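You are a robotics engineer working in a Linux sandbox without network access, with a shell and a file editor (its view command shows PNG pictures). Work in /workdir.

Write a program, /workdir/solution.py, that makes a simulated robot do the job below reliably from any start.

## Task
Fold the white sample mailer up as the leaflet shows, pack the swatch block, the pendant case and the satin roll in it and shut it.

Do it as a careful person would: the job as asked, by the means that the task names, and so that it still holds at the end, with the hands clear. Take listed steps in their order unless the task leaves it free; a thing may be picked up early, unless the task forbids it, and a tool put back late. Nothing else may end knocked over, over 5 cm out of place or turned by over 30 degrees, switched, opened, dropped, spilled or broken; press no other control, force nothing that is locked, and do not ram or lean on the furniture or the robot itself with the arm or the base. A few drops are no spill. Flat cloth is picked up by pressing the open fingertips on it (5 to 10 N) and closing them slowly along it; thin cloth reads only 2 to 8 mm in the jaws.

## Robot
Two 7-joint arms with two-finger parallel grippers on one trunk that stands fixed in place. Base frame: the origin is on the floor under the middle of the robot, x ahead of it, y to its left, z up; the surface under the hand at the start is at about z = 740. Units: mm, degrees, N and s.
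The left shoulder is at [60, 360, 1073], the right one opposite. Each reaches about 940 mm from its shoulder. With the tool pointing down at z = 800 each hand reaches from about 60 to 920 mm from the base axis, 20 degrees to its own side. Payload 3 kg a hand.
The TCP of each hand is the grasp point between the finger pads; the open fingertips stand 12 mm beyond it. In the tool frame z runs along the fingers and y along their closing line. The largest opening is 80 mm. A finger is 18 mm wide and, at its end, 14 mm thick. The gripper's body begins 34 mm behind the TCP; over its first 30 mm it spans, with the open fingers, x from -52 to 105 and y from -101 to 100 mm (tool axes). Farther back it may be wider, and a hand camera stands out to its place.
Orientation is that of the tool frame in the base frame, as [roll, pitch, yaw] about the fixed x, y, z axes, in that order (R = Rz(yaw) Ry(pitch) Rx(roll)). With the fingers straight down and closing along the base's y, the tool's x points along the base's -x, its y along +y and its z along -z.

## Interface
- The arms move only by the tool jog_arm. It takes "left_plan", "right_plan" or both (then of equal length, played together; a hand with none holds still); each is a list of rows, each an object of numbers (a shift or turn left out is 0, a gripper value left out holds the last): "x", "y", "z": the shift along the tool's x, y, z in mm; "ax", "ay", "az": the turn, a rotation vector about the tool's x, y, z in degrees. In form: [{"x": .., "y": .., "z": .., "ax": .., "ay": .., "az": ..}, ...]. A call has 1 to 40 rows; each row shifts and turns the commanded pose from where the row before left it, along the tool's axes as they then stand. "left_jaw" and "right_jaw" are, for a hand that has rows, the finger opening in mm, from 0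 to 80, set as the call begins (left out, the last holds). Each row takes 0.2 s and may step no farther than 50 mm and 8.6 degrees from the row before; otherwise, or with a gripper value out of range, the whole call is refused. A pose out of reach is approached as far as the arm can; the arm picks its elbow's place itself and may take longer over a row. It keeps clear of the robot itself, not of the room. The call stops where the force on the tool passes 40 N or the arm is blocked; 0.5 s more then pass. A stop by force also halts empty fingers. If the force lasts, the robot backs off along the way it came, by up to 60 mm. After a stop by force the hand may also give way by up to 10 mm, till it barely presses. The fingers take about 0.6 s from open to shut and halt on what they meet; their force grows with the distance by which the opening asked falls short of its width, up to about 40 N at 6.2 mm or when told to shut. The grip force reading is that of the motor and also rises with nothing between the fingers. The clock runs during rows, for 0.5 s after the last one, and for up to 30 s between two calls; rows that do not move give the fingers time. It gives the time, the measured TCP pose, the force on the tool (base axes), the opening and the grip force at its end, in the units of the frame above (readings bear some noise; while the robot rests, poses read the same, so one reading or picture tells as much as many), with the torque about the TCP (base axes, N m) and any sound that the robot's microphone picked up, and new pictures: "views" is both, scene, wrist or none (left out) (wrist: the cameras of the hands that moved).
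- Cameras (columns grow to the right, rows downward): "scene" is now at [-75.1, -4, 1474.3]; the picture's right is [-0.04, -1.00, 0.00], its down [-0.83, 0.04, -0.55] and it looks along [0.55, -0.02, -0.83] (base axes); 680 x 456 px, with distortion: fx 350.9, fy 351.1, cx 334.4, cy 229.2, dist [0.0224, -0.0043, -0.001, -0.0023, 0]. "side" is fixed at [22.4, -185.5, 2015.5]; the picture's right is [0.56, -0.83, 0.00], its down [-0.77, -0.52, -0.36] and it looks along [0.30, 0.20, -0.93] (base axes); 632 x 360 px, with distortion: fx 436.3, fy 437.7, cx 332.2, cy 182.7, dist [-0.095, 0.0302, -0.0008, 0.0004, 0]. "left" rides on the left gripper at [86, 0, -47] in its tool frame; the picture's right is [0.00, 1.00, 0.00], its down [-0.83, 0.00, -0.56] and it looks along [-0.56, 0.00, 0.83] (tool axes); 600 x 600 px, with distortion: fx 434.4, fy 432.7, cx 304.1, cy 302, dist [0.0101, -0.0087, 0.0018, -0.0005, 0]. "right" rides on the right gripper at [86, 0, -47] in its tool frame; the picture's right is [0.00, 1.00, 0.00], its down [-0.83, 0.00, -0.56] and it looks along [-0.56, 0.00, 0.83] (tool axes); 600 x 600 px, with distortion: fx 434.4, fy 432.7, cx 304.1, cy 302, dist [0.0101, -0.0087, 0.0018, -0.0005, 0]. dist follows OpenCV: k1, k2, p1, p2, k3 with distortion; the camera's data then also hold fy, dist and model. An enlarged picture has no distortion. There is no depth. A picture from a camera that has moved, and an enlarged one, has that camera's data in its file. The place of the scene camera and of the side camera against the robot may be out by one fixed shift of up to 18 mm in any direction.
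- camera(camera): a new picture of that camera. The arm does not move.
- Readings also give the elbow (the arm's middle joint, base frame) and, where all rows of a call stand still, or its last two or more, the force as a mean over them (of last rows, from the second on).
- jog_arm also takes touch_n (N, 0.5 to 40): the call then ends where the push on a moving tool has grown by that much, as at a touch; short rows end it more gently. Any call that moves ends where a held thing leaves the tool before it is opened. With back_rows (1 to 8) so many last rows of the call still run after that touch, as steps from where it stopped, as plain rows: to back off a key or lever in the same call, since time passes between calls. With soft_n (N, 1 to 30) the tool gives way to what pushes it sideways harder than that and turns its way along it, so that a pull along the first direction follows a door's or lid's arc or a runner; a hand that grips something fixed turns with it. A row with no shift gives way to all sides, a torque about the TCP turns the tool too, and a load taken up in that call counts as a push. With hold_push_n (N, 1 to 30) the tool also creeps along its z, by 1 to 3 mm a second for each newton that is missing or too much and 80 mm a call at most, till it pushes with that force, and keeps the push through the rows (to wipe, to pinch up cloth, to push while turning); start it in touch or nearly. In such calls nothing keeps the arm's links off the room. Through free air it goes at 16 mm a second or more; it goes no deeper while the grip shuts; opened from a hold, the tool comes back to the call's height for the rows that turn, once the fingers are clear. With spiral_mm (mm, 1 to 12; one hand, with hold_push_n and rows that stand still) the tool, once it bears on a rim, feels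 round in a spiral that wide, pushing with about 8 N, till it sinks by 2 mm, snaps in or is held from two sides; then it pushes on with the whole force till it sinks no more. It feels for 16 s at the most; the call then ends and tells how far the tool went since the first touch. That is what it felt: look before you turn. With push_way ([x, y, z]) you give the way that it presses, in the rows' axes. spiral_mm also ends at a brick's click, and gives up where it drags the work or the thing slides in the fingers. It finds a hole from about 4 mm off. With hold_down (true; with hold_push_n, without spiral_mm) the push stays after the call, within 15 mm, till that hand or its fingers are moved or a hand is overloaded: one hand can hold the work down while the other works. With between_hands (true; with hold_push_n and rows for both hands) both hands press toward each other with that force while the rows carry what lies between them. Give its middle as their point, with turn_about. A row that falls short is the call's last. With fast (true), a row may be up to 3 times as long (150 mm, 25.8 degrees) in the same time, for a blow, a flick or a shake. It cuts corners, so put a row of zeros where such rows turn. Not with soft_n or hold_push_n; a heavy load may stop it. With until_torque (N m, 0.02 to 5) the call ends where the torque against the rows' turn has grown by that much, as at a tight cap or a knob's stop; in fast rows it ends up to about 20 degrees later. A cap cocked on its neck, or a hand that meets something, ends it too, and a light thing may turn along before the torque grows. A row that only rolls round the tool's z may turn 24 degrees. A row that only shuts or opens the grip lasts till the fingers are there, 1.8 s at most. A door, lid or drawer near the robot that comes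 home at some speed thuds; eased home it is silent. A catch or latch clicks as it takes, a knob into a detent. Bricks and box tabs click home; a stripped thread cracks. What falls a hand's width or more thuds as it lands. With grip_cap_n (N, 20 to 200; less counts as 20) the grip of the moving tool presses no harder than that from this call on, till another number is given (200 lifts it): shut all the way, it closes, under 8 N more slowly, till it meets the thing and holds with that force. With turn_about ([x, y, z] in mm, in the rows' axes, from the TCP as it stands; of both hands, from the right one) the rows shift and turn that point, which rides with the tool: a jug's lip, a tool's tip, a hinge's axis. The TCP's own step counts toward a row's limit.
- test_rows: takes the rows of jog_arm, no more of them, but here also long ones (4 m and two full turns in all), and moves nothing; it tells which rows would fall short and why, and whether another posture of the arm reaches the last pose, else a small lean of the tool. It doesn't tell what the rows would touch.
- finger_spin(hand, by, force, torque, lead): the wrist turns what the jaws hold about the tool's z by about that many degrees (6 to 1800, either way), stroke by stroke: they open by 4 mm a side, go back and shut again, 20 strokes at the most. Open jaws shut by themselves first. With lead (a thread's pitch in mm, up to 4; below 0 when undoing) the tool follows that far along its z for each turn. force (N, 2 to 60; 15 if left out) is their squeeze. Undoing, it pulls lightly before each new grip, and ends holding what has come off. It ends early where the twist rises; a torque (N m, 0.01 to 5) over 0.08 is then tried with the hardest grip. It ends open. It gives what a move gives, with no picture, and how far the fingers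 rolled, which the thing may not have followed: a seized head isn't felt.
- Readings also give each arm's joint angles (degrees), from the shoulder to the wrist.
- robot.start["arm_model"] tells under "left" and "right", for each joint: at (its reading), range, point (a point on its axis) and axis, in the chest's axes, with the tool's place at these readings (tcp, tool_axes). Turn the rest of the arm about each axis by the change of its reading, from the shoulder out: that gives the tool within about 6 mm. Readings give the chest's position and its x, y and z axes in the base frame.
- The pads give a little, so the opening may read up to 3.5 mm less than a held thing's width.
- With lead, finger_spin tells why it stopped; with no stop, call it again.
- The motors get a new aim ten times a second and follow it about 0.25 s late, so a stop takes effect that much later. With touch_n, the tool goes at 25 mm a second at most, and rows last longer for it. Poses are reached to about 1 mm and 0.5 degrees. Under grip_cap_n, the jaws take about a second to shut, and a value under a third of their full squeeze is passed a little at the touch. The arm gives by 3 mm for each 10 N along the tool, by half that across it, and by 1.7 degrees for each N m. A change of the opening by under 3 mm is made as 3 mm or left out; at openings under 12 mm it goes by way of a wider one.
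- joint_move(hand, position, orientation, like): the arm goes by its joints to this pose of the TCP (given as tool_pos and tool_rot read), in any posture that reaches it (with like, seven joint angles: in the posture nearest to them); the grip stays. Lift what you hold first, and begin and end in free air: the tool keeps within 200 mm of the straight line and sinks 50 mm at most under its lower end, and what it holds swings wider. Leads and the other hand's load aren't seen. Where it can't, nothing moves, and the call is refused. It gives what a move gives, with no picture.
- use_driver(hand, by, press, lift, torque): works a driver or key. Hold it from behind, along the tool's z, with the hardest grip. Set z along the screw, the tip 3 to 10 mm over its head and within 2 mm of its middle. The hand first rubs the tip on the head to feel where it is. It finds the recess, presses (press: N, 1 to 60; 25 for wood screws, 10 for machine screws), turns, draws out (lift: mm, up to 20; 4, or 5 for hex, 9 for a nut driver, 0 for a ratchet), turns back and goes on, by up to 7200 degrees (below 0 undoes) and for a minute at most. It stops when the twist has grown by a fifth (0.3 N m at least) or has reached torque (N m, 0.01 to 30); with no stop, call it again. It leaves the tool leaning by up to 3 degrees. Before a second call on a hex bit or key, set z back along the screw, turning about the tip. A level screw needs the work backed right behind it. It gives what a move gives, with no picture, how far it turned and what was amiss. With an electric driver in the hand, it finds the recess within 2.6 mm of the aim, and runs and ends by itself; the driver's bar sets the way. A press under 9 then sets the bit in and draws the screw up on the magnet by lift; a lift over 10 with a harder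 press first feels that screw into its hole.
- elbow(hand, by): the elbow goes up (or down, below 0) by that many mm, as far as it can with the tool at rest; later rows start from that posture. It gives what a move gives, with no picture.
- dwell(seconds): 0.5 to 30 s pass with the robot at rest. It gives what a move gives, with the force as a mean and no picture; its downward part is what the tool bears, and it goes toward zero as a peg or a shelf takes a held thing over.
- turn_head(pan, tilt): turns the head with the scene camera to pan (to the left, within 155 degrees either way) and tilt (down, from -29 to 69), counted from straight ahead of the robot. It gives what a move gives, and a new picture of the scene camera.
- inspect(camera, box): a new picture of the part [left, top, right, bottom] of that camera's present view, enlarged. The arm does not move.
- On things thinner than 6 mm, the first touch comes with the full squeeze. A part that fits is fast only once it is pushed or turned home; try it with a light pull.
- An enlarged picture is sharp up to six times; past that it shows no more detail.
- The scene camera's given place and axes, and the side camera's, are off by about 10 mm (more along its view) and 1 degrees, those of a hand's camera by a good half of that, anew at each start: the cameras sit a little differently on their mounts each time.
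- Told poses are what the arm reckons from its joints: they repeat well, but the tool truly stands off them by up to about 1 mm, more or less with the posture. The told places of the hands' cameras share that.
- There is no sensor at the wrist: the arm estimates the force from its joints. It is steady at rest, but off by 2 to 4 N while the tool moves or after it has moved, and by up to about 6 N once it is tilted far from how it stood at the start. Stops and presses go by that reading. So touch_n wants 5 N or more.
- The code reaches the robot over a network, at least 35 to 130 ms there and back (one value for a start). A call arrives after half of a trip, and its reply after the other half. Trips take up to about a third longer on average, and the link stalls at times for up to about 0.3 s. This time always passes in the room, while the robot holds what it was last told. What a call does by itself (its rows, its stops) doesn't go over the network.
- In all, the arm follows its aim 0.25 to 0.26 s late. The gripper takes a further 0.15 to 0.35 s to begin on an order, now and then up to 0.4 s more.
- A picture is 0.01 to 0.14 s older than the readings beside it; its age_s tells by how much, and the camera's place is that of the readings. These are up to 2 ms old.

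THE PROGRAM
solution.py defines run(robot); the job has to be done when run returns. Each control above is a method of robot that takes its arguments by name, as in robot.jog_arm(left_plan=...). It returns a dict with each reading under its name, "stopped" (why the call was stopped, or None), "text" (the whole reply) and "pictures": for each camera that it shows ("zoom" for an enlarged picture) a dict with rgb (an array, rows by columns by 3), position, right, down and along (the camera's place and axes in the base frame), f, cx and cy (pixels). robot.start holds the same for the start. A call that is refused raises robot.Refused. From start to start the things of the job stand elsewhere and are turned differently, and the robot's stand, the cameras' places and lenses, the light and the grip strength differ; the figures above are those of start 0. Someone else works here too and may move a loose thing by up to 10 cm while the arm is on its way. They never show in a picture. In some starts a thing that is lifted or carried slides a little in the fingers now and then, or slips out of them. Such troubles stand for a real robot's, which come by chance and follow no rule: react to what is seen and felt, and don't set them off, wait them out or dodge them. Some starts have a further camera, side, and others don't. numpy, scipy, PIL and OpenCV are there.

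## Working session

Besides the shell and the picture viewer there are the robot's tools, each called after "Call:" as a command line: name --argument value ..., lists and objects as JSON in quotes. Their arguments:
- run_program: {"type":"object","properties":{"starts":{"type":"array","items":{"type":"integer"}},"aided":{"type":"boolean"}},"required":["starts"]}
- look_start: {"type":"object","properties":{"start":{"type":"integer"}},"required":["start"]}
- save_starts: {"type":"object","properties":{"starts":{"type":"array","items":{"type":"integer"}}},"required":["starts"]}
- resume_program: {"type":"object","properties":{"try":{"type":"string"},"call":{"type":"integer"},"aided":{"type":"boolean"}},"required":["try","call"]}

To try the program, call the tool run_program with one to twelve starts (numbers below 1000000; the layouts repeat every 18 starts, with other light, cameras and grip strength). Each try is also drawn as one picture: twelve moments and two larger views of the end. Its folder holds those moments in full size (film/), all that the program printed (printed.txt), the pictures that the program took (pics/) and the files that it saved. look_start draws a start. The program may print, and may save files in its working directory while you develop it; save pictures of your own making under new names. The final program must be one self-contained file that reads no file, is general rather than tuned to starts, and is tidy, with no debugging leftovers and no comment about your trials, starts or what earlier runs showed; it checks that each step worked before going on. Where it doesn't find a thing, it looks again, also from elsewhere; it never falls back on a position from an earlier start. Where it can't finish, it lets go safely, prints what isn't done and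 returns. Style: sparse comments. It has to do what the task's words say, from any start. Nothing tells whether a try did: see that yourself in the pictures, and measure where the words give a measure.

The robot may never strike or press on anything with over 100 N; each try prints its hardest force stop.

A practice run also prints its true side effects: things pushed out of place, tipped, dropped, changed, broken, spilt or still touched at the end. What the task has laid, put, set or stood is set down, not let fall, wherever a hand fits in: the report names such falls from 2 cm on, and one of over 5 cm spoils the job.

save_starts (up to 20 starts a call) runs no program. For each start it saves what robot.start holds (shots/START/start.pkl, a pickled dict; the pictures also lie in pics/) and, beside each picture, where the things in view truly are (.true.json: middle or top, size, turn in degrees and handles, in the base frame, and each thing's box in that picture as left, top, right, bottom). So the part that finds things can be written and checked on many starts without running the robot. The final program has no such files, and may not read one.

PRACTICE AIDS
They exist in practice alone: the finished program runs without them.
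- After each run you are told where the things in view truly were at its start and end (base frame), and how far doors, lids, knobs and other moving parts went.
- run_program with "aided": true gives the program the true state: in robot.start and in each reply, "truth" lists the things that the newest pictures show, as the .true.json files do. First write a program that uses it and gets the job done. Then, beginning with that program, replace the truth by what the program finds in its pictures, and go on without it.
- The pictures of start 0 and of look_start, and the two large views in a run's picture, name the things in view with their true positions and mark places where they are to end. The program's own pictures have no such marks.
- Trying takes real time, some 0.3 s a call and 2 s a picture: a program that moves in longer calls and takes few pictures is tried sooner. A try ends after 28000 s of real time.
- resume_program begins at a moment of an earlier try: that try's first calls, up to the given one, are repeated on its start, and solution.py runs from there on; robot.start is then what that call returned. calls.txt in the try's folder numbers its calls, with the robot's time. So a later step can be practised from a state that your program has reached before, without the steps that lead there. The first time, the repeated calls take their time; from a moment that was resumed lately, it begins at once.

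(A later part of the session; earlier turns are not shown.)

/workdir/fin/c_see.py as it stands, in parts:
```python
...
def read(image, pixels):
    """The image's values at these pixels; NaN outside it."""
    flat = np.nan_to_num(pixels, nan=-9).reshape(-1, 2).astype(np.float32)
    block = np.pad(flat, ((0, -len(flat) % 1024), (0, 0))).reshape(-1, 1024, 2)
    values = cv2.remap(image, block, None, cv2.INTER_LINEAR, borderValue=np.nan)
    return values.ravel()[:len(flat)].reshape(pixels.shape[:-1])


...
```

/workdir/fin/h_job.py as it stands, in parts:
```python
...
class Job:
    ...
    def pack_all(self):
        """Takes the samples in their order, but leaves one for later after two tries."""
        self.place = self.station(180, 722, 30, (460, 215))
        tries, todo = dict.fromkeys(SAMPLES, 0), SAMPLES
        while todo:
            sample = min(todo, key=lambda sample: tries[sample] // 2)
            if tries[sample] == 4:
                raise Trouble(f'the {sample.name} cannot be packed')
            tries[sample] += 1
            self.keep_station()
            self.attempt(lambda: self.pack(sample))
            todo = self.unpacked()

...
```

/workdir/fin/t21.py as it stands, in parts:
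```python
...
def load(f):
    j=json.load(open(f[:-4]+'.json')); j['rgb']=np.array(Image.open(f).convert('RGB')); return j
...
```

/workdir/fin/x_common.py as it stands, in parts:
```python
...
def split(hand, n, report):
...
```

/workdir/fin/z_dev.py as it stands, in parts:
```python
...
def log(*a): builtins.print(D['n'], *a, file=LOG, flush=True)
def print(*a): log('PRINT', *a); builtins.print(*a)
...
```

```bash
cd /workdir/fin; sed -i 's/(460, 215))/(460, 255))/' h_job.py; cd ../runs; for d in 14[128]_start*; do grep -A1 ' PIN ' $d/log.txt | grep PIN | sed "s/^/$d /" | cut -c1-120; done; grep -B3 -A6 ' PIN ' 148_start55/log.txt | head -24 | cut -c1-200;  grep -B3 -A4 ' PIN ' 142_start35/log.txt | head -8 | cut -c1-200
```

```text
141_start24 161 PIN 80/70.1 80/68.0 80/61.2 72/58.9 65/57.6 59/56.8 52/55.2 49/54.6 44/53.2 41/52.1 36/50.6 36/50.5
141_start25 160 PIN 80/69.5 80/67.7 79/60.5 71/58.7 64/57.1 59/55.8 52/54.1 48/52.8 44/51.8 40/50.1 39/50.0
141_start26 160 PIN 80/69.7 80/67.2 79/60.5 71/58.5 64/56.7 57/55.5 53/54.3 48/52.8 44/51.0 44/50.9
141_start27 160 PIN 80/69.9 80/68.7 79/61.9 71/59.4 64/57.7 57/56.0 51/54.4 47/52.8 43/51.8 39/50.2 39/50.1
141_start28 162 PIN 80/69.3 80/68.9 79/62.5 71/59.5 63/57.6 56/56.4 51/54.7 47/53.4 43/52.1 39/50.6 39/50.6
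141_start29 162 PIN 80/70.6 79/69.0 79/62.7 71/59.4 64/58.1 58/57.0 52/55.8 49/55.1 44/53.9 40/52.5 37/51.5 36/51.2
141_start30 161 PIN 80/70.0 80/69.4 80/62.6 71/60.1 64/58.5 57/57.3 51/55.8 48/54.6 44/53.5 41/52.3 37/51.4 37/51.3
141_start31 160 PIN 80/70.1 80/68.3 79/61.4 71/59.2 64/57.7 58/56.2 52/54.4 48/53.6 44/52.1 40/50.5 40/50.4
142_start32 161 PIN 80/70.1 80/68.1 79/61.4 71/59.0 65/57.4 58/56.3 52/54.8 49/54.1 44/52.8 40/51.6 37/50.1 36/49.8
142_start33 160 PIN 80/70.0 80/68.2 80/62.5 71/59.4 65/57.8 57/56.1 51/54.8 47/53.8 44/52.6 40/51.5 40/51.5
142_start34 166 PIN 80/70.0 80/68.3 80/62.0 71/59.4 64/57.5 57/56.6 52/55.2 48/54.0 44/53.0 41/52.0 37/50.2 36/50.1
142_start35 162 PIN 80/69.4 80/67.4 80/61.3 71/59.1 65/57.5 58/56.1 53/55.4 48/54.1 45/53.4 41/52.6 37/51.1 36/51.0
142_start35 200 PIN 80/69.6 80/65.3 79/57.4 72/56.0 65/54.5 58/53.1 52/51.5 52/51.4
142_start36 160 PIN 80/69.9 80/69.0 79/62.6 71/59.4 63/57.5 56/56.1 51/54.5 47/53.4 43/52.0 40/50.9 40/51.0
142_start37 165 PIN 80/70.0 80/68.9 80/62.5 71/59.8 64/58.2 58/57.3 52/55.5 47/54.2 43/53.2 40/51.8 36/50.6 36/50.7
142_start39 159 PIN 80/70.0 80/68.2 79/61.8 71/59.1 65/57.5 57/56.3 52/54.7 48/53.5 44/52.3 40/51.3 40/51.1
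142_start40 162 PIN 80/69.4 80/69.1 80/62.9 72/60.3 65/59.0 58/57.6 52/56.8 49/56.0 44/55.1 41/53.9 37/52.8 36/52.7
142_start41 162 PIN 80/70.2 80/69.2 80/62.5 72/59.5 65/58.2 58/56.7 52/55.8 49/55.1 44/54.0 41/52.9 36/51.5 36/51.2
148_start38 165 PIN 80/69.2 80/67.7 80/61.6 71/59.3 64/57.9 58/56.6 52/55.4 48/54.3 44/53.2 41/52.2 36/50.8 36/50.6
148_start43 166 PIN 80/69.9 80/67.4 79/60.9 72/58.9 65/57.5 58/56.4 53/55.2 48/54.3 45/53.6 41/52.2 36/51.1 36/51.0
148_start44 161 PIN 80/69.9 80/68.4 79/61.5 71/59.2 64/57.3 57/56.0 52/54.6 48/53.4 44/52.5 40/50.9 40/50.6
148_start47 162 PIN 79/129.8 79/69.1 79/68.6 79/62.2 69/58.6 64/57.2 58/55.5 52/54.4 48/53.6 44/52.6 40/51.0 40/51.0
148_start48 159 PIN 80/69.9 80/67.3 80/60.4 71/58.6 65/57.1 58/55.7 52/54.1 48/52.9 45/52.4 40/51.0 40/50.9
148_start50 161 PIN 80/69.7 80/67.7 79/60.9 71/58.7 64/56.9 58/55.4 52/54.0 48/52.9 45/51.8 40/50.4 40/50.4
148_start51 158 PIN 80/69.8 80/68.6 79/62.0 72/59.4 64/57.8 58/56.6 51/54.8 47/53.7 43/52.1 41/51.5 41/51.5
148_start55 161 PIN 80/69.5 80/68.8 79/62.9 72/59.6 64/58.2 58/56.8 51/55.6 47/54.7 44/53.6 40/52.7 37/51.9 37/51.9
148_start55 200 PIN 80/70.2 80/65.9 80/58.1 71/56.0 64/54.7 58/53.1 52/51.7 48/50.7 48/50.6
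131 > fold_ears left
145 FIT left q0.92 [460. 201.] -90 mv [0. 0.] err [0.2 2.1] -0.1 F 66/70 B 55/55 lid -7/-8 Lfe 86/86 Lbe 90
145 > pin_ears left
161 PIN 80/69.5 80/68.8 79/62.9 72/59.6 64/58.2 58/56.8 51/55.6 47/54.7 44/53.6 40/52.7 37/51.9 37/51.9
161   < pin_ears None ('l', [-95.5, 1.2, 51.9], 36.6)
167 FIT right q0.91 [459. 200.] -90 mv [ 0. -1.] err [0.5 0.4] -0.4 F 80/83 B 88/88 lid -31/-31 Lfe 102/96 Rfe 1 Rbe -1
167 PRINT Backing out: an ear has slipped from under the fingers
175 FIT right q0.94 [460. 201.] -90 mv [-0.  0.] err [0.5 0.5] -0.4 F 74/77 B 64/64 lid -15/-15 Ro -1/0
177 > pin_side right
187 FIT left q0.89 [461. 200.] -90 mv [0. 1.] err [0.5 1.5] -0.4 F 77/77 B 64/64 lid -16/-15 Lfe 87/86 Lbe 89
187 > pin_ears left
200 PIN 80/70.2 80/65.9 80/58.1 71/56.0 64/54.7 58/53.1 52/51.7 48/50.7 48/50.6
200   < pin_ears None ('l', [-99.3, -0.7, 50.6], 48.5)
206 FIT right q0.88 [460. 200.] -91 mv [ 0. -1.] err [-0.3 -0.4] 0.4 F 85/88 B 89/89 lid -32/-32 Lfe 102/95 Lbe 102/98 Rfe 1 Rbe -1
206 > fold_ears right
220 FIT right q0.83 [461. 200.] -91 mv [0. 1.] err [-0.2  0.7] 0.1 lid -33/-33 Lfe 102/96 Rfe 92/91 Rbe 89
220 > roll_side right
231 EDGE -0.9
132 > fold_ears left
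146 FIT left q0.92 [531. 287.] -90 mv [0. 0.] err [-0.7  0.9] 0.1 F 69/69 B 58/58 lid -0/-0 Lfe 86/85 Lbe 88
146 > pin_ears left
162 PIN 80/69.4 80/67.4 80/61.3 71/59.1 65/57.5 58/56.1 53/55.4 48/54.1 45/53.4 41/52.6 37/51.1 36/51.0
162   < pin_ears None ('l', [-95.5, 1.7, 51.0], 36.4)
168 FIT right q0.85 [531. 286.] -90 mv [1. 0.] err [0.3 1.3] -0.2 F 80/83 B 88/88 lid -32/-31 Lfe 102/95 Rfe 1 Rbe -2
168 PRINT Backing out: an ear has slipped from under the fingers
176 FIT right q0.80 [531. 285.] -90 mv [ 0. -0.] err [-0.2  1.1] -0.1 F 76/76 B 64/64 lid -15/-15 Ro -0/0
```

```bash
cd /workdir/runs; for d in 13[0-9]_start* 14[0128]_start*; do [ -f $d/log.txt ] && grep -A2 ' PIN ' $d/log.txt | grep FIT | grep -o 'F [0-9/]* B [0-9/]*' | tr '\n' ';'; done
```

```text
F 87/89 B 90/90;F 85/88 B 90/89;F 85/88 B 90/90;F 85/88 B 90/89;F 83/87 B 88/88;F 90/89 B 91/90;F 83/86 B 88/88;F 87/87 B 90/90;F 86/89 B 90/90;F 83/87 B 88/88;F 88/88 B 90/90;F 84/88 B 89/89;F 82/86 B 90/89;F 85/88 B 89/89;F 85/89 B 91/90;F 87/90 B 90/90;F 83/86 B 88/88;F 86/89 B 90/90;F 80/83 B 88/88;F 85/85 B 87/87;F 84/87 B 88/88;F 84/87 B 90/90;F 85/87 B 88/88;F 81/84 B 86/86;F 83/86 B 88/88;F 85/88 B 89/89;F 82/85 B 88/88;F 86/89 B 90/90;F 85/87 B 89/89;F 84/87 B 88/88;F 85/88 B 89/89;F 83/87 B 88/88;F 80/83 B 88/88;F 85/88 B 89/89;
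```

```bash
cd /workdir/fin; sed -i "s/an ear has slipped from under the fingers/the front and back walls are not held upright/" h_job.py; cd ../runs; python3 - <<'E'
import glob,pickle,numpy as np
for d in ('141_start29','142_start36','148_start44'):
    L=open(d+'/log.txt').read().split('\n'); i=[k for k,l in enumerate(L) if 'not between' in l][0]; n=int(L[i].split()[0])
    print(d,[l[:70] for l in L[i-4:i+1]])
    for f in sorted(glob.glob(d+'/*.pkl')):
        k=int(f.split('/')[-1][:3])
        if n-14<k<n+12:
            D=pickle.load(open(f,'rb')); t=D['truth']['pendant case']; print('  ',k,t['n'],t['centre'],t['yaw'],D['last']['right_finger_gap'])
E
sed -n '340,348p' 148_start44/calls.txt
```

```text
141_start29 ['316 > carry 200 -100', '316 > pack pendant case', '317 GRIP pendan right 179 0 0 68 0 room 8.0', '323 > pick', '327 PRINT Backing out: the pendant case is not between the fingers']
   315 315 [451.0, -137.0, 758.0] -89.0 52.6
   315 315 [451.0, -137.0, 758.0] -89.0 52.6
   332 332 [537.0, -154.0, 758.0] -90.0 0.0
   332 332 [537.0, -154.0, 758.0] -90.0 0.0
142_start36 ['314 > pack pendant case', '315 GRIP pendan right 178 0 0 68 0 room 8.0', '321 SPOT satin  [ 391. -223.] top 764 ROUGH box [434. -53.] err [18.2 ', '321 > pick', '325 PRINT Backing out: the pendant case is not between the fingers']
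   313 313 [458.0, -217.0, 758.0] -89.0 53.4
   313 313 [458.0, -217.0, 758.0] -89.0 53.4
   321 321 [458.0, -217.0, 758.0] -89.0 79.9
   330 330 [509.0, -230.0, 758.0] -89.0 0.0
   330 330 [509.0, -230.0, 758.0] -89.0 0.0
148_start44 ['335 > carry 200 -100', '335 > pack pendant case', '336 GRIP pendan right 186 0 0 68 0 room 8.0', '342 > pick', '346 PRINT Backing out: the pendant case is not between the fingers']
   334 334 [399.0, -208.0, 758.0] -85.0 53.3
   334 334 [399.0, -208.0, 758.0] -85.0 53.3
   351 351 [457.0, -214.0, 758.0] -83.0 0.0
   351 351 [457.0, -214.0, 758.0] -83.0 0.0
340 636.3 s camera
341 637.6 s jog_arm
342 637.6 s camera
343 639.5 s jog_arm
344 640.5 s jog_arm
345 643.1 s jog_arm
346 645.1 s jog_arm
347 646.5 s jog_arm
348 648.3 s jog_arm
```

```bash
cd /workdir/fin; ./mk
```

```text
(no output)
```

Call:
run_program --starts '[56,61,64,65,68,71,73]' --aided true

```text
start 56: the program ran to its end; ended at 950 s after 482 calls; force stops 0; side effects: none; picture: runs/149_start56/film.png
truly, at the start (base frame, mm): white sample mailer middle [439.0, 222.0, 741.0], turned -123.0 degrees; swatch block middle [436.0, -219.0, 758.0], turned -139.0 degrees; white sample mailer inside top [442.0, 220.0, 743.0], turned -123.0 degrees; pendant case middle [384.0, -152.0, 758.0], turned -146.0 degrees; satin roll middle [332.0, -85.0, 758.0], turned -142.0 degrees; mailing box lid middle [744.0, -187.0, 900.0], turned to 25.8 degrees (shut 0.0, open 125.0); white sample mailer left back ear middle [594.0, 285.0, 741.0], turned to 0.0 degrees (shut 90.0, open 0.0); white sample mailer left lid wing middle [668.0, 214.0, 741.0], turned to 0.0 degrees (shut 90.0, open 0.0); white sample mailer left outer wall middle [511.0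, 336.0, 741.0], turned to 0.0 degrees (shut 90.0, open 0.0); white sample mailer back wall middle [521.0, 169.0, 741.0], turned to -0.0 degrees (shut 90.0, open 0.0); white sample mailer left wall top middle [528.0, 361.0, 741.0], turned to 0.0 degrees (shut 90.0, open 0.0); mailing box middle [741.0, -187.0, 781.0], turned -83.0 degrees; white sample mailer left inner wall middle [543.0, 386.0, 741.0], turned to 0.0 degrees (shut 90.0, open 0.0); white sample mailer lid middle [602.0, 117.0, 741.0], turned to 0.0 degrees (shut 90.0, open 0.0); sample board middle [384.0, -152.0, 744.0], turned -142.0 degrees; white sample mailer right lid wing middle [542.0, 17.0, 741.0], turned to 0.0 degrees (shut 90.0, open 0.0)
truly, at the end (base frame, mm): white sample mailer middle [463.0, 240.0, 741.0], turned -120.0 degrees; swatch block middle [485.0, 278.0, 752.0], turned 150.0 degrees; white sample mailer inside top [466.0, 238.0, 743.0], turned -120.0 degrees; pendant case middle [418.0, 219.0, 752.0], turned -121.0 degrees; white sample mailer left front ear middle [481.0, 351.0, 767.0], turned to 89.6 degrees (shut 90.0, open 0.0); white sample mailer left wall top middle [516.0, 331.0, 794.0], turned to 93.1 degrees (shut 90.0, open 0.0); white sample mailer left lid wing middle [509.0, 324.0, 775.0], turned to 93.5 degrees (shut 90.0, open 0.0); white sample mailer left outer wall middle [517.0, 334.0, 768.0], turned to 89.5 degrees (shut 90.0, open 0.0); white sample mailer left inner wall middle [514.0, 328.0, 768.0], turned to 86.1 degrees (shut 90.0, open 0.0); white sample mailer tuck flap middle [403.0, 275.0, 771.0], turned to 90.1 degrees (shut 90.0, open 0.0); white sample mailer front wall middle [401.0, 277.0, 768.0], turned to 89.9 degrees (shut 90.0,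 open 0.0)
truly, parts that move: mailing box lid turns from 0 (shut) to 125 (open) degrees: 25.8 at the start, 25.8 to 26 on the way, 26 at the end; white sample mailer left back ear turns from 90 (shut) to 0 (open) degrees: 0 at the start, -0.7 to 170.7 on the way, 89.6 at the end; white sample mailer left lid wing turns from 90 (shut) to 0 (open) degrees: 0 at the start, -0.8 to 172 on the way, 93.5 at the end; white sample mailer left outer wall turns from 90 (shut) to 0 (open) degrees: 0 at the start, 0 to 90.5 on the way, 89.5 at the end; white sample mailer back wall turns from 90 (shut) to 0 (open) degrees: -0 at the start, -0 to 134 on the way, 90.5 at the end; white sample mailer left wall top turns from 90 (shut) to 0 (open) degrees: 0 at the start, 0 to 99.3 on the way, 93.1 at the end; white sample mailer left inner wall turns from 90 (shut) to 0 (open) degrees: 0 at the start, 0 to 109.4 on the way, 86.1 at the end; white sample mailer lid turns from 90 (shut) to 0 (open) degrees: 0 at the start, -36.2 to 89.5 on the way, 89.5 at the end
The mailer is folded, packed and shut.

start 61: the program ran to its end; ended at 920 s after 483 calls; force stops 2, the hardest at 40 N; side effects: none; picture: runs/149_start61/film.png
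truly, at the start (base frame, mm): white sample mailer middle [420.0, 278.0, 741.0], turned -95.0 degrees; swatch block middle [334.0, -51.0, 758.0], turned 41.0 degrees; white sample mailer inside top [424.0, 278.0, 743.0], turned -95.0 degrees; pendant case middle [387.0, -118.0, 758.0], turned 34.0 degrees; satin roll middle [440.0, -185.0, 758.0], turned 38.0 degrees; white sample mailer back wall middle [518.0, 270.0, 741.0], turned to -0.0 degrees (shut 90.0, open 0.0); mailing box lid middle [762.0, -216.0, 900.0], turned to 25.8 degrees (shut 0.0, open 125.0); white sample mailer lid middle [614.0, 262.0, 741.0], turned to 0.0 degrees (shut 90.0, open 0.0); white sample mailer left back ear middle [528.0, 407.0, 741.0], turned to 0.0 degrees (shut 90.0, open 0.0); white sample mailer left lid wing middle [626.0, 378.0, 741.0], turned to 0.0 degrees (shut 90.0, open 0.0); white sample mailer left outer wall middle [431.0, 413.0, 741.0], turned to 0.0 degrees (shut 90.0, open 0.0); white sample mailer right back ear middle [505.0, 134.0, 741.0], turned to 0.0 degrees (shut 90.0, open 0.0); sample board middle [387.0, -118.0, 744.0], turned 38.0 degrees; white sample mailer right lid wing middle [607.0, 146.0, 741.0], turned to 0.0 degrees (shut 90.0, open 0.0); white sample mailer left wall top middle [434.0, 442.0, 741.0], turned to 0.0 degrees (shut 90.0, open 0.0); white sample mailer right outer wall middle [409.0, 144.0, 741.0], turned to 0.0 degrees (shut 90.0, open 0.0)
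truly, at the end (base frame, mm): white sample mailer middle [466.0, 206.0, 741.0], turned -115.0 degrees; swatch block middle [485.0, 244.0, 752.0], turned -25.0 degrees; white sample mailer inside top [469.0, 204.0, 743.0], turned -115.0 degrees; satin roll middle [476.0, 153.0, 752.0], turned 38.0 degrees; white sample mailer left wall top middle [510.0, 301.0, 794.0], turned to 93.3 degrees (shut 90.0, open 0.0); white sample mailer left front ear middle [474.0, 318.0, 767.0], turned to 89.6 degrees (shut 90.0, open 0.0)
truly, parts that move: white sample mailer back wall turns from 90 (shut) to 0 (open) degrees: -0 at the start, -0 to 133.9 on the way, 91 at the end; mailing box lid turns from 0 (shut) to 125 (open) degrees: 25.8 at the start, 25.8 to 25.8 on the way, 25.8 at the end; white sample mailer lid turns from 90 (shut) to 0 (open) degrees: 0 at the start, -33.7 to 89 on the way, 89 at the end; white sample mailer left back ear turns from 90 (shut) to 0 (open) degrees: 0 at the start, -0.7 to 171.3 on the way, 89.6 at the end; white sample mailer left lid wing turns from 90 (shut) to 0 (open) degrees: 0 at the start, -0.3 to 172 on the way, 93.4 at the end; white sample mailer left outer wall turns from 90 (shut) to 0 (open) degrees: 0 at the start, 0 to 90.5 on the way, 89.5 at the end; white sample mailer right back ear turns from 90 (shut) to 0 (open) degrees: 0 at the start, -0.7 to 172 on the way, 89.6 at the end; white sample mailer right lid wing turns from 90 (shut) to 0 (open) degrees: 0 at the start, 0 to 172 on the way, 92.7 at the end
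The mailer is folded, packed and shut.

start 64: the program ran to its end; ended at 931 s after 478 calls; force stops 1, the hardest at 40 N; side effects: none; picture: runs/149_start64/film.png
truly, at the start (base frame, mm): white sample mailer middle [397.0, 76.0, 741.0], turned -79.0 degrees; swatch block middle [347.0, -269.0, 758.0], turned 23.0 degrees; white sample mailer inside top [401.0, 77.0, 743.0], turned -79.0 degrees; pendant case middle [377.0, -349.0, 758.0], turned 16.0 degrees; satin roll middle [407.0, -428.0, 758.0], turned 20.0 degrees; white sample mailer back wall middle [493.0, 94.0, 741.0], turned to -0.0 degrees (shut 90.0, open 0.0); white sample mailer right back ear middle [517.0, -41.0, 741.0], turned to 0.0 degrees (shut 90.0, open 0.0); white sample mailer right lid wing middle [613.0, -2.0, 741.0], turned to 0.0 degrees (shut 90.0, open 0.0); white sample mailer lid middle [588.0, 112.0, 741.0], turned to 0.0 degrees (shut 90.0, open 0.0); sample board middle [377.0, -349.0, 744.0], turned 20.0 degrees; white sample mailer right outer wall middle [422.0, -57.0, 741.0], turned to 0.0 degrees (shut 90.0, open 0.0); white sample mailer right wall top middle [427.0, -86.0, 741.0], turned to 0.0 degrees (shut 90.0, open 0.0); white sample mailer right inner wall middle [433.0, -115.0, 741.0], turned to 0.0 degrees (shut 90.0, open 0.0); white sample mailer tuck flap middle [679.0, 129.0, 741.0], turned to 0.0 degrees (shut 90.0, open 0.0); white sample mailer left lid wing middle [569.0, 227.0, 741.0], turned to 0.0 degrees (shut 90.0, open 0.0); white sample mailer left back ear middle [467.0, 228.0, 741.0], turned to 0.0 degrees (shut 90.0, open 0.0)
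truly, at the end (base frame, mm): white sample mailer middle [462.0, 243.0, 741.0], turned -91.0 degrees; swatch block middle [464.0, 287.0, 752.0], turned -1.0 degrees; white sample mailer inside top [466.0, 243.0, 743.0], turned -91.0 degrees; pendant case middle [431.0, 204.0, 752.0], turned -91.0 degrees; satin roll middle [490.0, 201.0, 752.0], turned -41.0 degrees; white sample mailer left wall top middle [464.0, 348.0, 794.0], turned to 92.3 degrees (shut 90.0, open 0.0); orange t-shirt middle [521.0, 768.0, 776.0], its own corners (two of the hem, then the upper outer ends) [[525.0, 689.0, 745.0], [517.0, 761.0, 745.0], [619.0, 817.0, 745.0], [444.0, 713.0, 745.0]], the middle of its top edge [543.0, 852.0, 749.0], 20% lying open; white sample mailer left front ear middle [424.0, 349.0, 767.0], turned to 89.6 degrees (shut 90.0, open 0.0); white sample mailer left outer wall middle [464.0, 352.0, 768.0], turned to 89.5 degrees (shut 90.0, open 0.0); garment tub middle [530.0, 765.0, 782.0], turned 0.0 degrees; white sample mailer left lid wing middle [461.0, 339.0, 775.0], turned to 93.0 degrees (shut 90.0, open 0.0); white sample mailer left inner wall middle [464.0, 344.0, 768.0], turned to 86.9 degrees (shut 90.0, open 0.0); sample board middle [377.0, -349.0, 744.0], turned 20.0 degrees; white sample mailer left back ear middle [503.0, 348.0, 766.0], turned to 89.6 degrees (shut 90.0, open 0.0); mailing box lid middle [718.0, -390.0, 900.0], turned to 25.8 degrees (shut 0.0, open 125.0)
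truly, parts that move: white sample mailer back wall turns from 90 (shut) to 0 (open) degrees: -0 at the start, -0 to 134.9 on the way, 90.6 at the end; white sample mailer right back ear turns from 90 (shut) to 0 (open) degrees: 0 at the start, -2.4 to 170.1 on the way, 89.6 at the end; white sample mailer right lid wing turns from 90 (shut) to 0 (open) degrees: 0 at the start, -0.2 to 172 on the way, 92.9 at the end; white sample mailer lid turns from 90 (shut) to 0 (open) degrees: 0 at the start, -34 to 89.2 on the way, 89.2 at the end; white sample mailer right outer wall turns from 90 (shut) to 0 (open) degrees: 0 at the start, -0.1 to 90.6 on the way, 89.5 at the end; white sample mailer right wall top turns from 90 (shut) to 0 (open) degrees: 0 at the start, 0 to 99.6 on the way, 92.1 at the end; white sample mailer right inner wall turns from 90 (shut) to 0 (open) degrees: 0 at the start, 0 to 104.6 on the way, 87.1 at the end; white sample mailer tuck flap turns from 90 (shut) to 0 (open) degrees: 0 at the start, -1.2 to 113.1 on the way, 90.3 at the end
The mailer is folded, packed and shut.

start 65: the program ran to its end; ended at 915 s after 491 calls; force stops 1, the hardest at 40 N; side effects: none; picture: runs/149_start65/film.png
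truly, at the start (base frame, mm): white sample mailer middle [411.0, 187.0, 741.0], turned -75.0 degrees; swatch block middle [536.0, -131.0, 758.0], turned -83.0 degrees; white sample mailer inside top [415.0, 188.0, 743.0], turned -75.0 degrees; pendant case middle [451.0, -137.0, 758.0], turned -90.0 degrees; satin roll middle [366.0, -144.0, 758.0], turned -86.0 degrees; white sample mailer left lid wing middle [573.0, 350.0, 741.0], turned to 0.0 degrees (shut 90.0, open 0.0); white sample mailer lid middle [599.0, 236.0, 741.0], turned to 0.0 degrees (shut 90.0, open 0.0); white sample mailer tuck flap middle [689.0, 259.0, 741.0], turned to 0.0 degrees (shut 90.0, open 0.0); mailing box lid middle [796.0, -272.0, 900.0], turned to 25.6 degrees (shut 0.0, open 125.0); sample board middle [451.0, -137.0, 744.0], turned -86.0 degrees; white sample mailer back wall middle [506.0, 212.0, 741.0], turned to -0.0 degrees (shut 90.0, open 0.0); white sample mailer left back ear middle [470.0, 344.0, 741.0], turned to 0.0 degrees (shut 90.0, open 0.0); white sample mailer right lid wing middle [631.0, 124.0, 741.0], turned to 0.0 degrees (shut 90.0, open 0.0); leaflet middle [901.0, 260.0, 873.0], turned -85.0 degrees; white sample mailer right inner wall middle [460.0, -1.0, 741.0], turned to 0.0 degrees (shut 90.0, open 0.0); white sample mailer left outer wall middle [377.0, 318.0, 741.0], turned to 0.0 degrees (shut 90.0, open 0.0)
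truly, at the end (base frame, mm): white sample mailer middle [462.0, 208.0, 741.0], turned -105.0 degrees; swatch block middle [474.0, 250.0, 752.0], turned -14.0 degrees; white sample mailer inside top [465.0, 207.0, 743.0], turned -105.0 degrees; pendant case middle [422.0, 176.0, 752.0], turned -105.0 degrees; satin roll middle [481.0, 160.0, 752.0], turned -85.0 degrees; white sample mailer left wall top middle [488.0, 310.0, 794.0], turned to 92.2 degrees (shut 90.0, open 0.0); white sample mailer left front ear middle [450.0, 320.0, 767.0], turned to 89.6 degrees (shut 90.0, open 0.0); white sample mailer left outer wall middle [489.0, 313.0, 768.0], turned to 89.5 degrees (shut 90.0, open 0.0); white sample mailer left lid wing middle [484.0, 301.0, 775.0], turned to 93.5 degrees (shut 90.0, open 0.0); white sample mailer left inner wall middle [487.0, 306.0, 768.0], turned to 87.0 degrees (shut 90.0, open 0.0)
truly, parts that move: white sample mailer left lid wing turns from 90 (shut) to 0 (open) degrees: 0 at the start, -0.5 to 172 on the way, 93.5 at the end; white sample mailer lid turns from 90 (shut) to 0 (open) degrees: 0 at the start, -36.7 to 89.2 on the way, 89.2 at the end; white sample mailer tuck flap turns from 90 (shut) to 0 (open) degrees: 0 at the start, -3.3 to 110.9 on the way, 90.4 at the end; mailing box lid turns from 0 (shut) to 125 (open) degrees: 25.6 at the start, 25.6 to 25.6 on the way, 25.6 at the end; white sample mailer back wall turns from 90 (shut) to 0 (open) degrees: -0 at the start, -0 to 132.8 on the way, 90.8 at the end; white sample mailer left back ear turns from 90 (shut) to 0 (open) degrees: 0 at the start, -1 to 171.4 on the way, 89.6 at the end; white sample mailer right lid wing turns from 90 (shut) to 0 (open) degrees: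 0 at the start, 0 to 172 on the way, 92.9 at the end; white sample mailer right inner wall turns from 90 (shut) to 0 (open) degrees: 0 at the start, 0 to 111.9 on the way, 91.9 at the end
The mailer is folded, packed and shut.

start 68: the program ran to its end; ended at 926 s after 478 calls; force stops 0; side effects: none; picture: runs/149_start68/film.png
truly, at the start (base frame, mm): white sample mailer middle [397.0, 158.0, 741.0], turned -80.0 degrees; swatch block middle [416.0, -168.0, 758.0], turned 108.0 degrees; white sample mailer inside top [401.0, 159.0, 743.0], turned -80.0 degrees; pendant case middle [498.0, -146.0, 758.0], turned 101.0 degrees; satin roll middle [580.0, -124.0, 758.0], turned 105.0 degrees; mailing box lid middle [854.0, -173.0, 900.0], turned to 25.6 degrees (shut 0.0, open 125.0); sample board middle [498.0, -146.0, 744.0], turned 105.0 degrees; white sample mailer back wall middle [494.0, 175.0, 741.0], turned to -0.0 degrees (shut 90.0, open 0.0); white sample mailer lid middle [589.0, 191.0, 741.0], turned to 0.0 degrees (shut 90.0, open 0.0); white sample mailer right lid wing middle [612.0, 76.0, 741.0], turned to 0.0 degrees (shut 90.0, open 0.0); white sample mailer left lid wing middle [572.0, 306.0, 741.0], turned to 0.0 degrees (shut 90.0, open 0.0); white sample mailer right back ear middle [516.0, 39.0, 741.0], turned to 0.0 degrees (shut 90.0, open 0.0); white sample mailer left back ear middle [470.0, 309.0, 741.0], turned to 0.0 degrees (shut 90.0, open 0.0); mailing box middle [857.0, -173.0, 781.0], turned 93.0 degrees; white sample mailer tuck flap middle [681.0, 206.0, 741.0], turned to -0.0 degrees (shut 90.0, open 0.0); white sample mailer right outer wall middle [420.0, 25.0, 741.0], turned to 0.0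 degrees (shut 90.0, open 0.0)
truly, at the end (base frame, mm): white sample mailer middle [466.0, 202.0, 741.0], turned -101.0 degrees; swatch block middle [475.0, 244.0, 752.0], turned 168.0 degrees; white sample mailer inside top [470.0, 201.0, 743.0], turned -101.0 degrees; pendant case middle [430.0, 167.0, 752.0], turned 78.0 degrees; satin roll middle [490.0, 156.0, 752.0], turned 105.0 degrees; white sample mailer left wall top middle [485.0, 305.0, 794.0], turned to 92.8 degrees (shut 90.0, open 0.0); white sample mailer left front ear middle [446.0, 312.0, 767.0], turned to 89.6 degrees (shut 90.0, open 0.0); white sample mailer left outer wall middle [486.0, 308.0, 768.0], turned to 89.5 degrees (shut 90.0, open 0.0); white sample mailer left lid wing middle [481.0, 296.0, 775.0], turned to 93.9 degrees (shut 90.0, open 0.0); white sample mailer left inner wall middle [484.0, 301.0, 768.0], turned to 86.4 degrees (shut 90.0, open 0.0)
truly, parts that move: mailing box lid turns from 0 (shut) to 125 (open) degrees: 25.6 at the start, 25.6 to 25.6 on the way, 25.6 at the end; white sample mailer back wall turns from 90 (shut) to 0 (open) degrees: -0 at the start, -0 to 132.1 on the way, 90.5 at the end; white sample mailer lid turns from 90 (shut) to 0 (open) degrees: 0 at the start, -33.2 to 89.4 on the way, 89.4 at the end; white sample mailer right lid wing turns from 90 (shut) to 0 (open) degrees: 0 at the start, 0 to 172 on the way, 92.9 at the end; white sample mailer left lid wing turns from 90 (shut) to 0 (open) degrees: 0 at the start, -0.3 to 172 on the way, 93.9 at the end; white sample mailer right back ear turns from 90 (shut) to 0 (open) degrees: 0 at the start, -1.3 to 171.9 on the way, 89.6 at the end; white sample mailer left back ear turns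 from 90 (shut) to 0 (open) degrees: 0 at the start, -1.3 to 170.8 on the way, 89.6 at the end; white sample mailer tuck flap turns from 90 (shut) to 0 (open) degrees: -0 at the start, -1.2 to 113.5 on the way, 90.1 at the end
The mailer is folded, packed and shut.

start 71: the program ran to its end; ended at 914 s after 481 calls; force stops 0; side effects: none; picture: runs/149_start71/film.png
truly, at the start (base frame, mm): white sample mailer middle [546.0, 253.0, 741.0], turned -38.0 degrees; swatch block middle [504.0, -56.0, 758.0], turned -5.0 degrees; white sample mailer inside top [548.0, 256.0, 743.0], turned -38.0 degrees; pendant case middle [492.0, -140.0, 758.0], turned -12.0 degrees; satin roll middle [479.0, -225.0, 758.0], turned -8.0 degrees; sample board middle [492.0, -140.0, 744.0], turned -8.0 degrees; white sample mailer front wall middle [485.0, 176.0, 741.0], turned to 0.0 degrees (shut 90.0, open 0.0); white sample mailer left outer wall middle [440.0, 336.0, 741.0], turned to 0.0 degrees (shut 90.0, open 0.0); white sample mailer left front ear middle [378.0, 262.0, 741.0], turned to -0.0 degrees (shut 90.0, open 0.0); white sample mailer back wall middle [607.0, 330.0, 741.0], turned to -0.0 degrees (shut 90.0, open 0.0); white sample mailer left wall top middle [416.0, 355.0, 741.0], turned to 0.0 degrees (shut 90.0, open 0.0); white sample mailer right outer wall middle [652.0, 169.0, 741.0], turned to 0.0 degrees (shut 90.0, open 0.0); white sample mailer right front ear middle [593.0, 92.0, 741.0], turned to -0.0 degrees (shut 90.0, open 0.0); white sample mailer left inner wall middle [393.0, 373.0, 741.0], turned to 0.0 degrees (shut 90.0, open 0.0); white sample mailer left back ear middle [498.0, 414.0, 741.0], turned to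 0.0 degrees (shut 90.0, open 0.0); white sample mailer right wall top middle [675.0, 151.0, 741.0], turned to 0.0 degrees (shut 90.0, open 0.0)
truly, at the end (base frame, mm): white sample mailer middle [536.0, 190.0, 741.0], turned -106.0 degrees; swatch block middle [549.0, 232.0, 752.0], turned -16.0 degrees; pendant case middle [497.0, 160.0, 752.0], turned -17.0 degrees; satin roll middle [555.0, 143.0, 752.0], turned -9.0 degrees
truly, parts that move: white sample mailer front wall turns from 90 (shut) to 0 (open) degrees: 0 at the start, 0 to 135 on the way, 89.6 at the end; white sample mailer left outer wall turns from 90 (shut) to 0 (open) degrees: 0 at the start, 0 to 90.5 on the way, 89.5 at the end; white sample mailer left front ear turns from 90 (shut) to 0 (open) degrees: -0 at the start, -1 to 168.9 on the way, 89.6 at the end; white sample mailer back wall turns from 90 (shut) to 0 (open) degrees: -0 at the start, -0 to 132.2 on the way, 90.8 at the end; white sample mailer left wall top turns from 90 (shut) to 0 (open) degrees: 0 at the start, 0 to 99.6 on the way, 93.9 at the end; white sample mailer right outer wall turns from 90 (shut) to 0 (open) degrees: 0 at the start, -0.1 to 90.6 on the way, 89.5 at the end; white sample mailer right front ear turns from 90 (shut) to 0 (open) degrees: -0 at the start, -1 to 170.7 on the way, 89.6 at the end; white sample mailer left inner wall turns from 90 (shut) to 0 (open) degrees: 0 at the start, 0 to 104.4 on the way, 85.3 at the end
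The mailer is folded, packed and shut.

start 73: the program ran to its end; ended at 833 s after 452 calls; force stops 0; side effects: none; picture: runs/149_start73/film.png
truly, at the start (base frame, mm): white sample mailer middle [381.0, 94.0, 741.0], turned -75.0 degrees; swatch block middle [283.0, -300.0, 758.0], turned 128.0 degrees; white sample mailer inside top [385.0, 95.0, 743.0], turned -75.0 degrees; pendant case middle [353.0, -251.0, 758.0], turned 121.0 degrees; satin roll middle [422.0, -202.0, 758.0], turned 125.0 degrees; mailing box lid middle [688.0, -374.0, 900.0], turned to 25.6 degrees (shut 0.0, open 125.0); mailing box middle [690.0, -374.0, 781.0], turned 93.0 degrees; leaflet middle [812.0, 132.0, 873.0], turned -90.0 degrees; white sample mailer lid middle [569.0, 144.0, 741.0], turned to 0.0 degrees (shut 90.0, open 0.0); white sample mailer tuck flap middle [659.0, 167.0, 741.0], turned to 0.0 degrees (shut 90.0, open 0.0); white sample mailer right lid wing middle [602.0, 32.0, 741.0], turned to 0.0 degrees (shut 90.0, open 0.0); white sample mailer back wall middle [476.0, 119.0, 741.0], turned to -0.0 degrees (shut 90.0, open 0.0); white sample mailer left lid wing middle [542.0, 257.0, 741.0], turned to 0.0 degrees (shut 90.0, open 0.0); white sample mailer right back ear middle [510.0, -14.0, 741.0], turned to 0.0 degrees (shut 90.0, open 0.0); sample board middle [353.0, -251.0, 744.0], turned 125.0 degrees; white sample mailer left back ear middle [439.0, 251.0, 741.0], turned to 0.0 degrees (shut 90.0, open 0.0)
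truly, at the end (base frame, mm): white sample mailer middle [463.0, 212.0, 741.0], turned -123.0 degrees; swatch block middle [488.0, 248.0, 752.0], turned 147.0 degrees; white sample mailer inside top [467.0, 210.0, 743.0], turned -123.0 degrees; pendant case middle [418.0, 193.0, 752.0], turned 56.0 degrees; satin roll middle [467.0, 160.0, 752.0], turned 122.0 degrees; mailing box lid middle [688.0, -374.0, 900.0], turned to 25.6 degrees (shut 0.0, open 125.0); white sample mailer left front ear middle [488.0, 322.0, 767.0], turned to 89.6 degrees (shut 90.0, open 0.0); white sample mailer left wall top middle [521.0, 300.0, 794.0], turned to 93.5 degrees (shut 90.0, open 0.0); white sample mailer left lid wing middle [574.0, 254.0, 870.0], turned to 92.4 degrees (shut 90.0, open 0.0)
truly, parts that move: mailing box lid turns from 0 (shut) to 125 (open) degrees: 25.6 at the start, 25.6 to 25.6 on the way, 25.6 at the end; white sample mailer lid turns from 90 (shut) to 0 (open) degrees: 0 at the start, -30.3 to 25.4 on the way, -13.3 at the end; white sample mailer tuck flap turns from 90 (shut) to 0 (open) degrees: 0 at the start, -1.4 to 4.1 on the way, -0.3 at the end; white sample mailer right lid wing turns from 90 (shut) to 0 (open) degrees: 0 at the start, -0.2 to 70.6 on the way, 37.3 at the end; white sample mailer back wall turns from 90 (shut) to 0 (open) degrees: -0 at the start, -0 to 134.4 on the way, 89.9 at the end; white sample mailer left lid wing turns from 90 (shut) to 0 (open) degrees: 0 at the start, 0 to 172 on the way, 92.4 at the end; white sample mailer right back ear turns from 90 (shut) to 0 (open) degrees: 0 at the start, -0.7 to 168.8 on the way, 89.6 at the end; white sample mailer left back ear turns from 90 (shut) to 0 (open) degrees: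 0 at the start, -0.7 to 170.7 on the way, 89.6 at the end
Backing out: a place is out of reach
While letting go: a place is out of reach
While parking: a place is out of reach
While parking: a place is out of reach
While letting go: a place is out of reach
Stopped: a place is out of reach. Not done: fold the wings of the lid; shut the lid.
```

```bash
cd /workdir/fin; ./sm 149 | grep -v LEANT | cut -c1-200; tail -22 ../runs/149_start73/log.txt | cut -c1-260; tail -28 ../runs/149_start73/calls.txt | tr '\n' ';'; ./df 149
```

```text
149_start56 minq 0.68 lastq [0.68] 481 END lid=90 tuck=90 Lw=94 Rw=94 Li=86 Ri=87 [-44, 0, 12] [41, -28, 12] [42, 30, 12]
149_start61 minq 0.69 lastq [0.76] 482 END lid=89 tuck=91 Lw=93 Rw=93 Li=86 Ri=89 [-42, 1, 12] [42, -29, 12] [44, 31, 12]
     212 seat_side right: STOP row 3 (left hand): F at 40 N (the readings
     218 seat_side right: STOP row 3 (left hand): F at 40 N (the readings
149_start64 minq 0.74 lastq [0.74] 477 END lid=89 tuck=90 Lw=93 Rw=93 Li=87 Ri=87 [-44, 1, 12] [40, -30, 12] [42, 29, 12]
     208 seat_side right: STOP row 3 (left hand): F at 40 N (the readings
     270 seat_side left: STOP row 2 (left hand): the held thing left the tool; the commanded pose is now the 
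149_start65 minq 0.68 lastq [0.7] 490 END lid=89 tuck=90 Lw=94 Rw=93 Li=87 Ri=92 [-44, 1, 12] [41, -30, 12] [41, 31, 12]
     210 seat_side right: STOP row 3 (left hand): F at 40 N (the readings
149_start68 minq 0.7 lastq [0.76] 477 END lid=89 tuck=90 Lw=94 Rw=93 Li=86 Ri=86 [-43, 1, 12] [41, -29, 12] [41, 32, 12]
149_start71 minq 0.63 lastq [0.63] 480 END lid=89 tuck=90 Lw=92 Rw=93 Li=85 Ri=88 [-44, 1, 12] [40, -29, 12] [40, 31, 12]
149_start73 minq 0.7 lastq [0.7] 451 END lid=-13 tuck=-0 Lw=92 Rw=37 Li=86 Ri=87 [-44, 1, 12] [40, -27, 12] [41, 32, 12]
     420 fold_wing right: SHORT ['right hand out of reach, approached as far as the arm can: row 16 (row 16: joint 5, 6 at its end 
     420 fold_wing right: PRINT Backing out: a place is out of reach
     424 fold_wing right: SHORT ['right hand out of reach, approached as far as the arm can: row 3 (row 3: joint 5, 6 at its end (1
     424 fold_wing right: PRINT While letting go: a place is out of reach
     427 fold_wing right: SHORT ['right hand out of reach, approached as far as the arm can: row 1 (row 1: joint 5, 6 at its end (1
     427 fold_wing right: PRINT While parking: a place is out of reach
     428 fold_wing right: SHORT ['right hand out of reach, approached as far as the arm can: row 1 (row 1: joint 5, 6 at its end (1
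     428 fold_wing right: PRINT While parking: a place is out of reach
     429 fold_wing right: REFUSED joint_move was refused: it found no way there; nothing moved left [ 425.  215. 1091.]
     430 fold_wing right: REFUSED joint_move was refused: it found no way there; nothing moved left [ 431.  224. 1091.]
     431 fold_wing right: REFUSED joint_move was refused: it found no way there; nothing moved left [ 437.  232. 1091.]
     432 fold_wing right: REFUSED joint_move was refused: it found no way there; nothing moved left [ 444.  241. 1091.]
     433 fold_wing right: REFUSED joint_move was refused: it found no way there; nothing moved left [ 369.  237. 1080.]
     434 fold_wing right: REFUSED joint_move was refused: it found no way there; nothing moved left [ 389.  240. 1080.]
     435 fold_wing right: REFUSED joint_move was refused: it found no way there; nothing moved left [ 409.  244. 1080.]
     436 fold_wing right: REFUSED joint_move was refused: it found no way there; nothing moved left [ 430.  247. 1080.]
     437 fold_wing right: REFUSED joint_move was refused: it found no way there; nothing moved left [ 377.  234. 1060.]
     438 fold_wing right: REFUSED joint_move was refused: it found no way there; nothing moved left [ 395.  238. 1060.]
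     439 fold_wing right: REFUSED joint_move was refused: it found no way there; nothing moved left [ 414.  242. 1060.]
     440 fold_wing right: REFUSED joint_move was refused: it found no way there; nothing moved left [ 432.  246. 1060.]
     441 fold_wing right: REFUSED joint_move was refused: it found no way there; nothing moved left [ 361.  240. 1040.]
     442 fold_wing right: REFUSED joint_move was refused: it found no way there; nothing moved left [ 384.  242. 1040.]
     443 fold_wing right: REFUSED joint_move was refused: it found no way there; nothing moved left [ 406.  245. 1040.]
     444 fold_wing right: REFUSED joint_move was refused: it found no way there; nothing moved left [ 428.  247. 1040.]
     446 fold_wing right: FIT q0.7 err[0.1, 3.0, 0.4] ['Rw 48/37']
     448 fold_wing right: SHORT ['right hand out of reach, approached as far as the arm can: row 1 (row 1: joint 5, 6 at its end (1
     449 fold_wing right: SHORT ['right hand out of reach, approached as far as the arm can: row 3 (row 3: joint 5, 6 at its end (1
     449 fold_wing right: PRINT While letting go: a place is out of reach
     450 fold_wing right: SHORT ['right hand out of reach, approached as far as the arm can: row 1 (row 1: joint 5, 6 at its end (1
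     451 fold_wing right: PRINT Stopped: a place is out of reach. Not done: fold the wings of the lid; shut the lid.
430 REFUSED joint_move was refused: it found no way there; nothing moved left [ 431.  224. 1091.]
431 REFUSED joint_move was refused: it found no way there; nothing moved left [ 437.  232. 1091.]
432 REFUSED joint_move was refused: it found no way there; nothing moved left [ 444.  241. 1091.]
433 REFUSED joint_move was refused: it found no way there; nothing moved left [ 369.  237. 1080.]
434 REFUSED joint_move was refused: it found no way there; nothing moved left [ 389.  240. 1080.]
435 REFUSED joint_move was refused: it found no way there; nothing moved left [ 409.  244. 1080.]
436 REFUSED joint_move was refused: it found no way there; nothing moved left [ 430.  247. 1080.]
437 REFUSED joint_move was refused: it found no way there; nothing moved left [ 377.  234. 1060.]
438 REFUSED joint_move was refused: it found no way there; nothing moved left [ 395.  238. 1060.]
439 REFUSED joint_move was refused: it found no way there; nothing moved left [ 414.  242. 1060.]
440 REFUSED joint_move was refused: it found no way there; nothing moved left [ 432.  246. 1060.]
441 REFUSED joint_move was refused: it found no way there; nothing moved left [ 361.  240. 1040.]
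442 REFUSED joint_move was refused: it found no way there; nothing moved left [ 384.  242. 1040.]
443 REFUSED joint_move was refused: it found no way there; nothing moved left [ 406.  245. 1040.]
444 REFUSED joint_move was refused: it found no way there; nothing moved left [ 428.  247. 1040.]
446 FIT left q0.70 [461. 214.] -123 mv [-12.  -5.] err [-0.1 -3. ] -0.4 lid -14/-13 Lw 91/92 Rw 48/37
448 SHORT ['right hand out of reach, approached as far as the arm can: row 1 (row 1: joint 5, 6 at its end (1 is at the shoulder); short by 21.0 mm and 0.0 degrees)']
449 SHORT ['right hand out of reach, approached as far as the arm can: row 3 (row 3: joint 5, 6 at its end (1 is at the shoulder); short by 11.0 mm and 1.0 degrees)']
449 PRINT While letting go: a place is out of reach
450 SHORT ['right hand out of reach, approached as far as the arm can: row 1 (row 1: joint 5, 6 at its end (1 is at the shoulder); short by 25.0 mm and 1.0 degrees)']
451 PRINT Stopped: a place is out of reach. Not done: fold the wings of the lid; shut the lid.
451 END lid=-13 tuck=-0 Lw=92 Rw=37 Li=86 Ri=87 [-44, 1, 12] [40, -27, 12] [41, 32, 12]
409 778.9 s jog_arm;410 780.5 s jog_arm;411 783.5 s jog_arm;412 784.3 s jog_arm;413 786.1 s jog_arm;414 787.0 s jog_arm;415 788.2 s joint_move;416 789.6 s jog_arm;417 791.0 s jog_arm;418 794.9 s jog_arm;419 795.7 s jog_arm;420 800.0 s jog_arm;421 801.6 s jog_arm;422 803.0 s jog_arm;423 804.8 s jog_arm;424 806.0 s jog_arm;425 807.0 s jog_arm;426 809.9 s joint_move;427 810.7 s jog_arm;428 811.5 s jog_arm;429 816.1 s joint_move;430 816.2 s camera;431 824.6 s joint_move;432 825.4 s jog_arm;433 826.6 s jog_arm;434 827.4 s jog_arm;435 832.5 s joint_move;436 832.6 s camera;
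```

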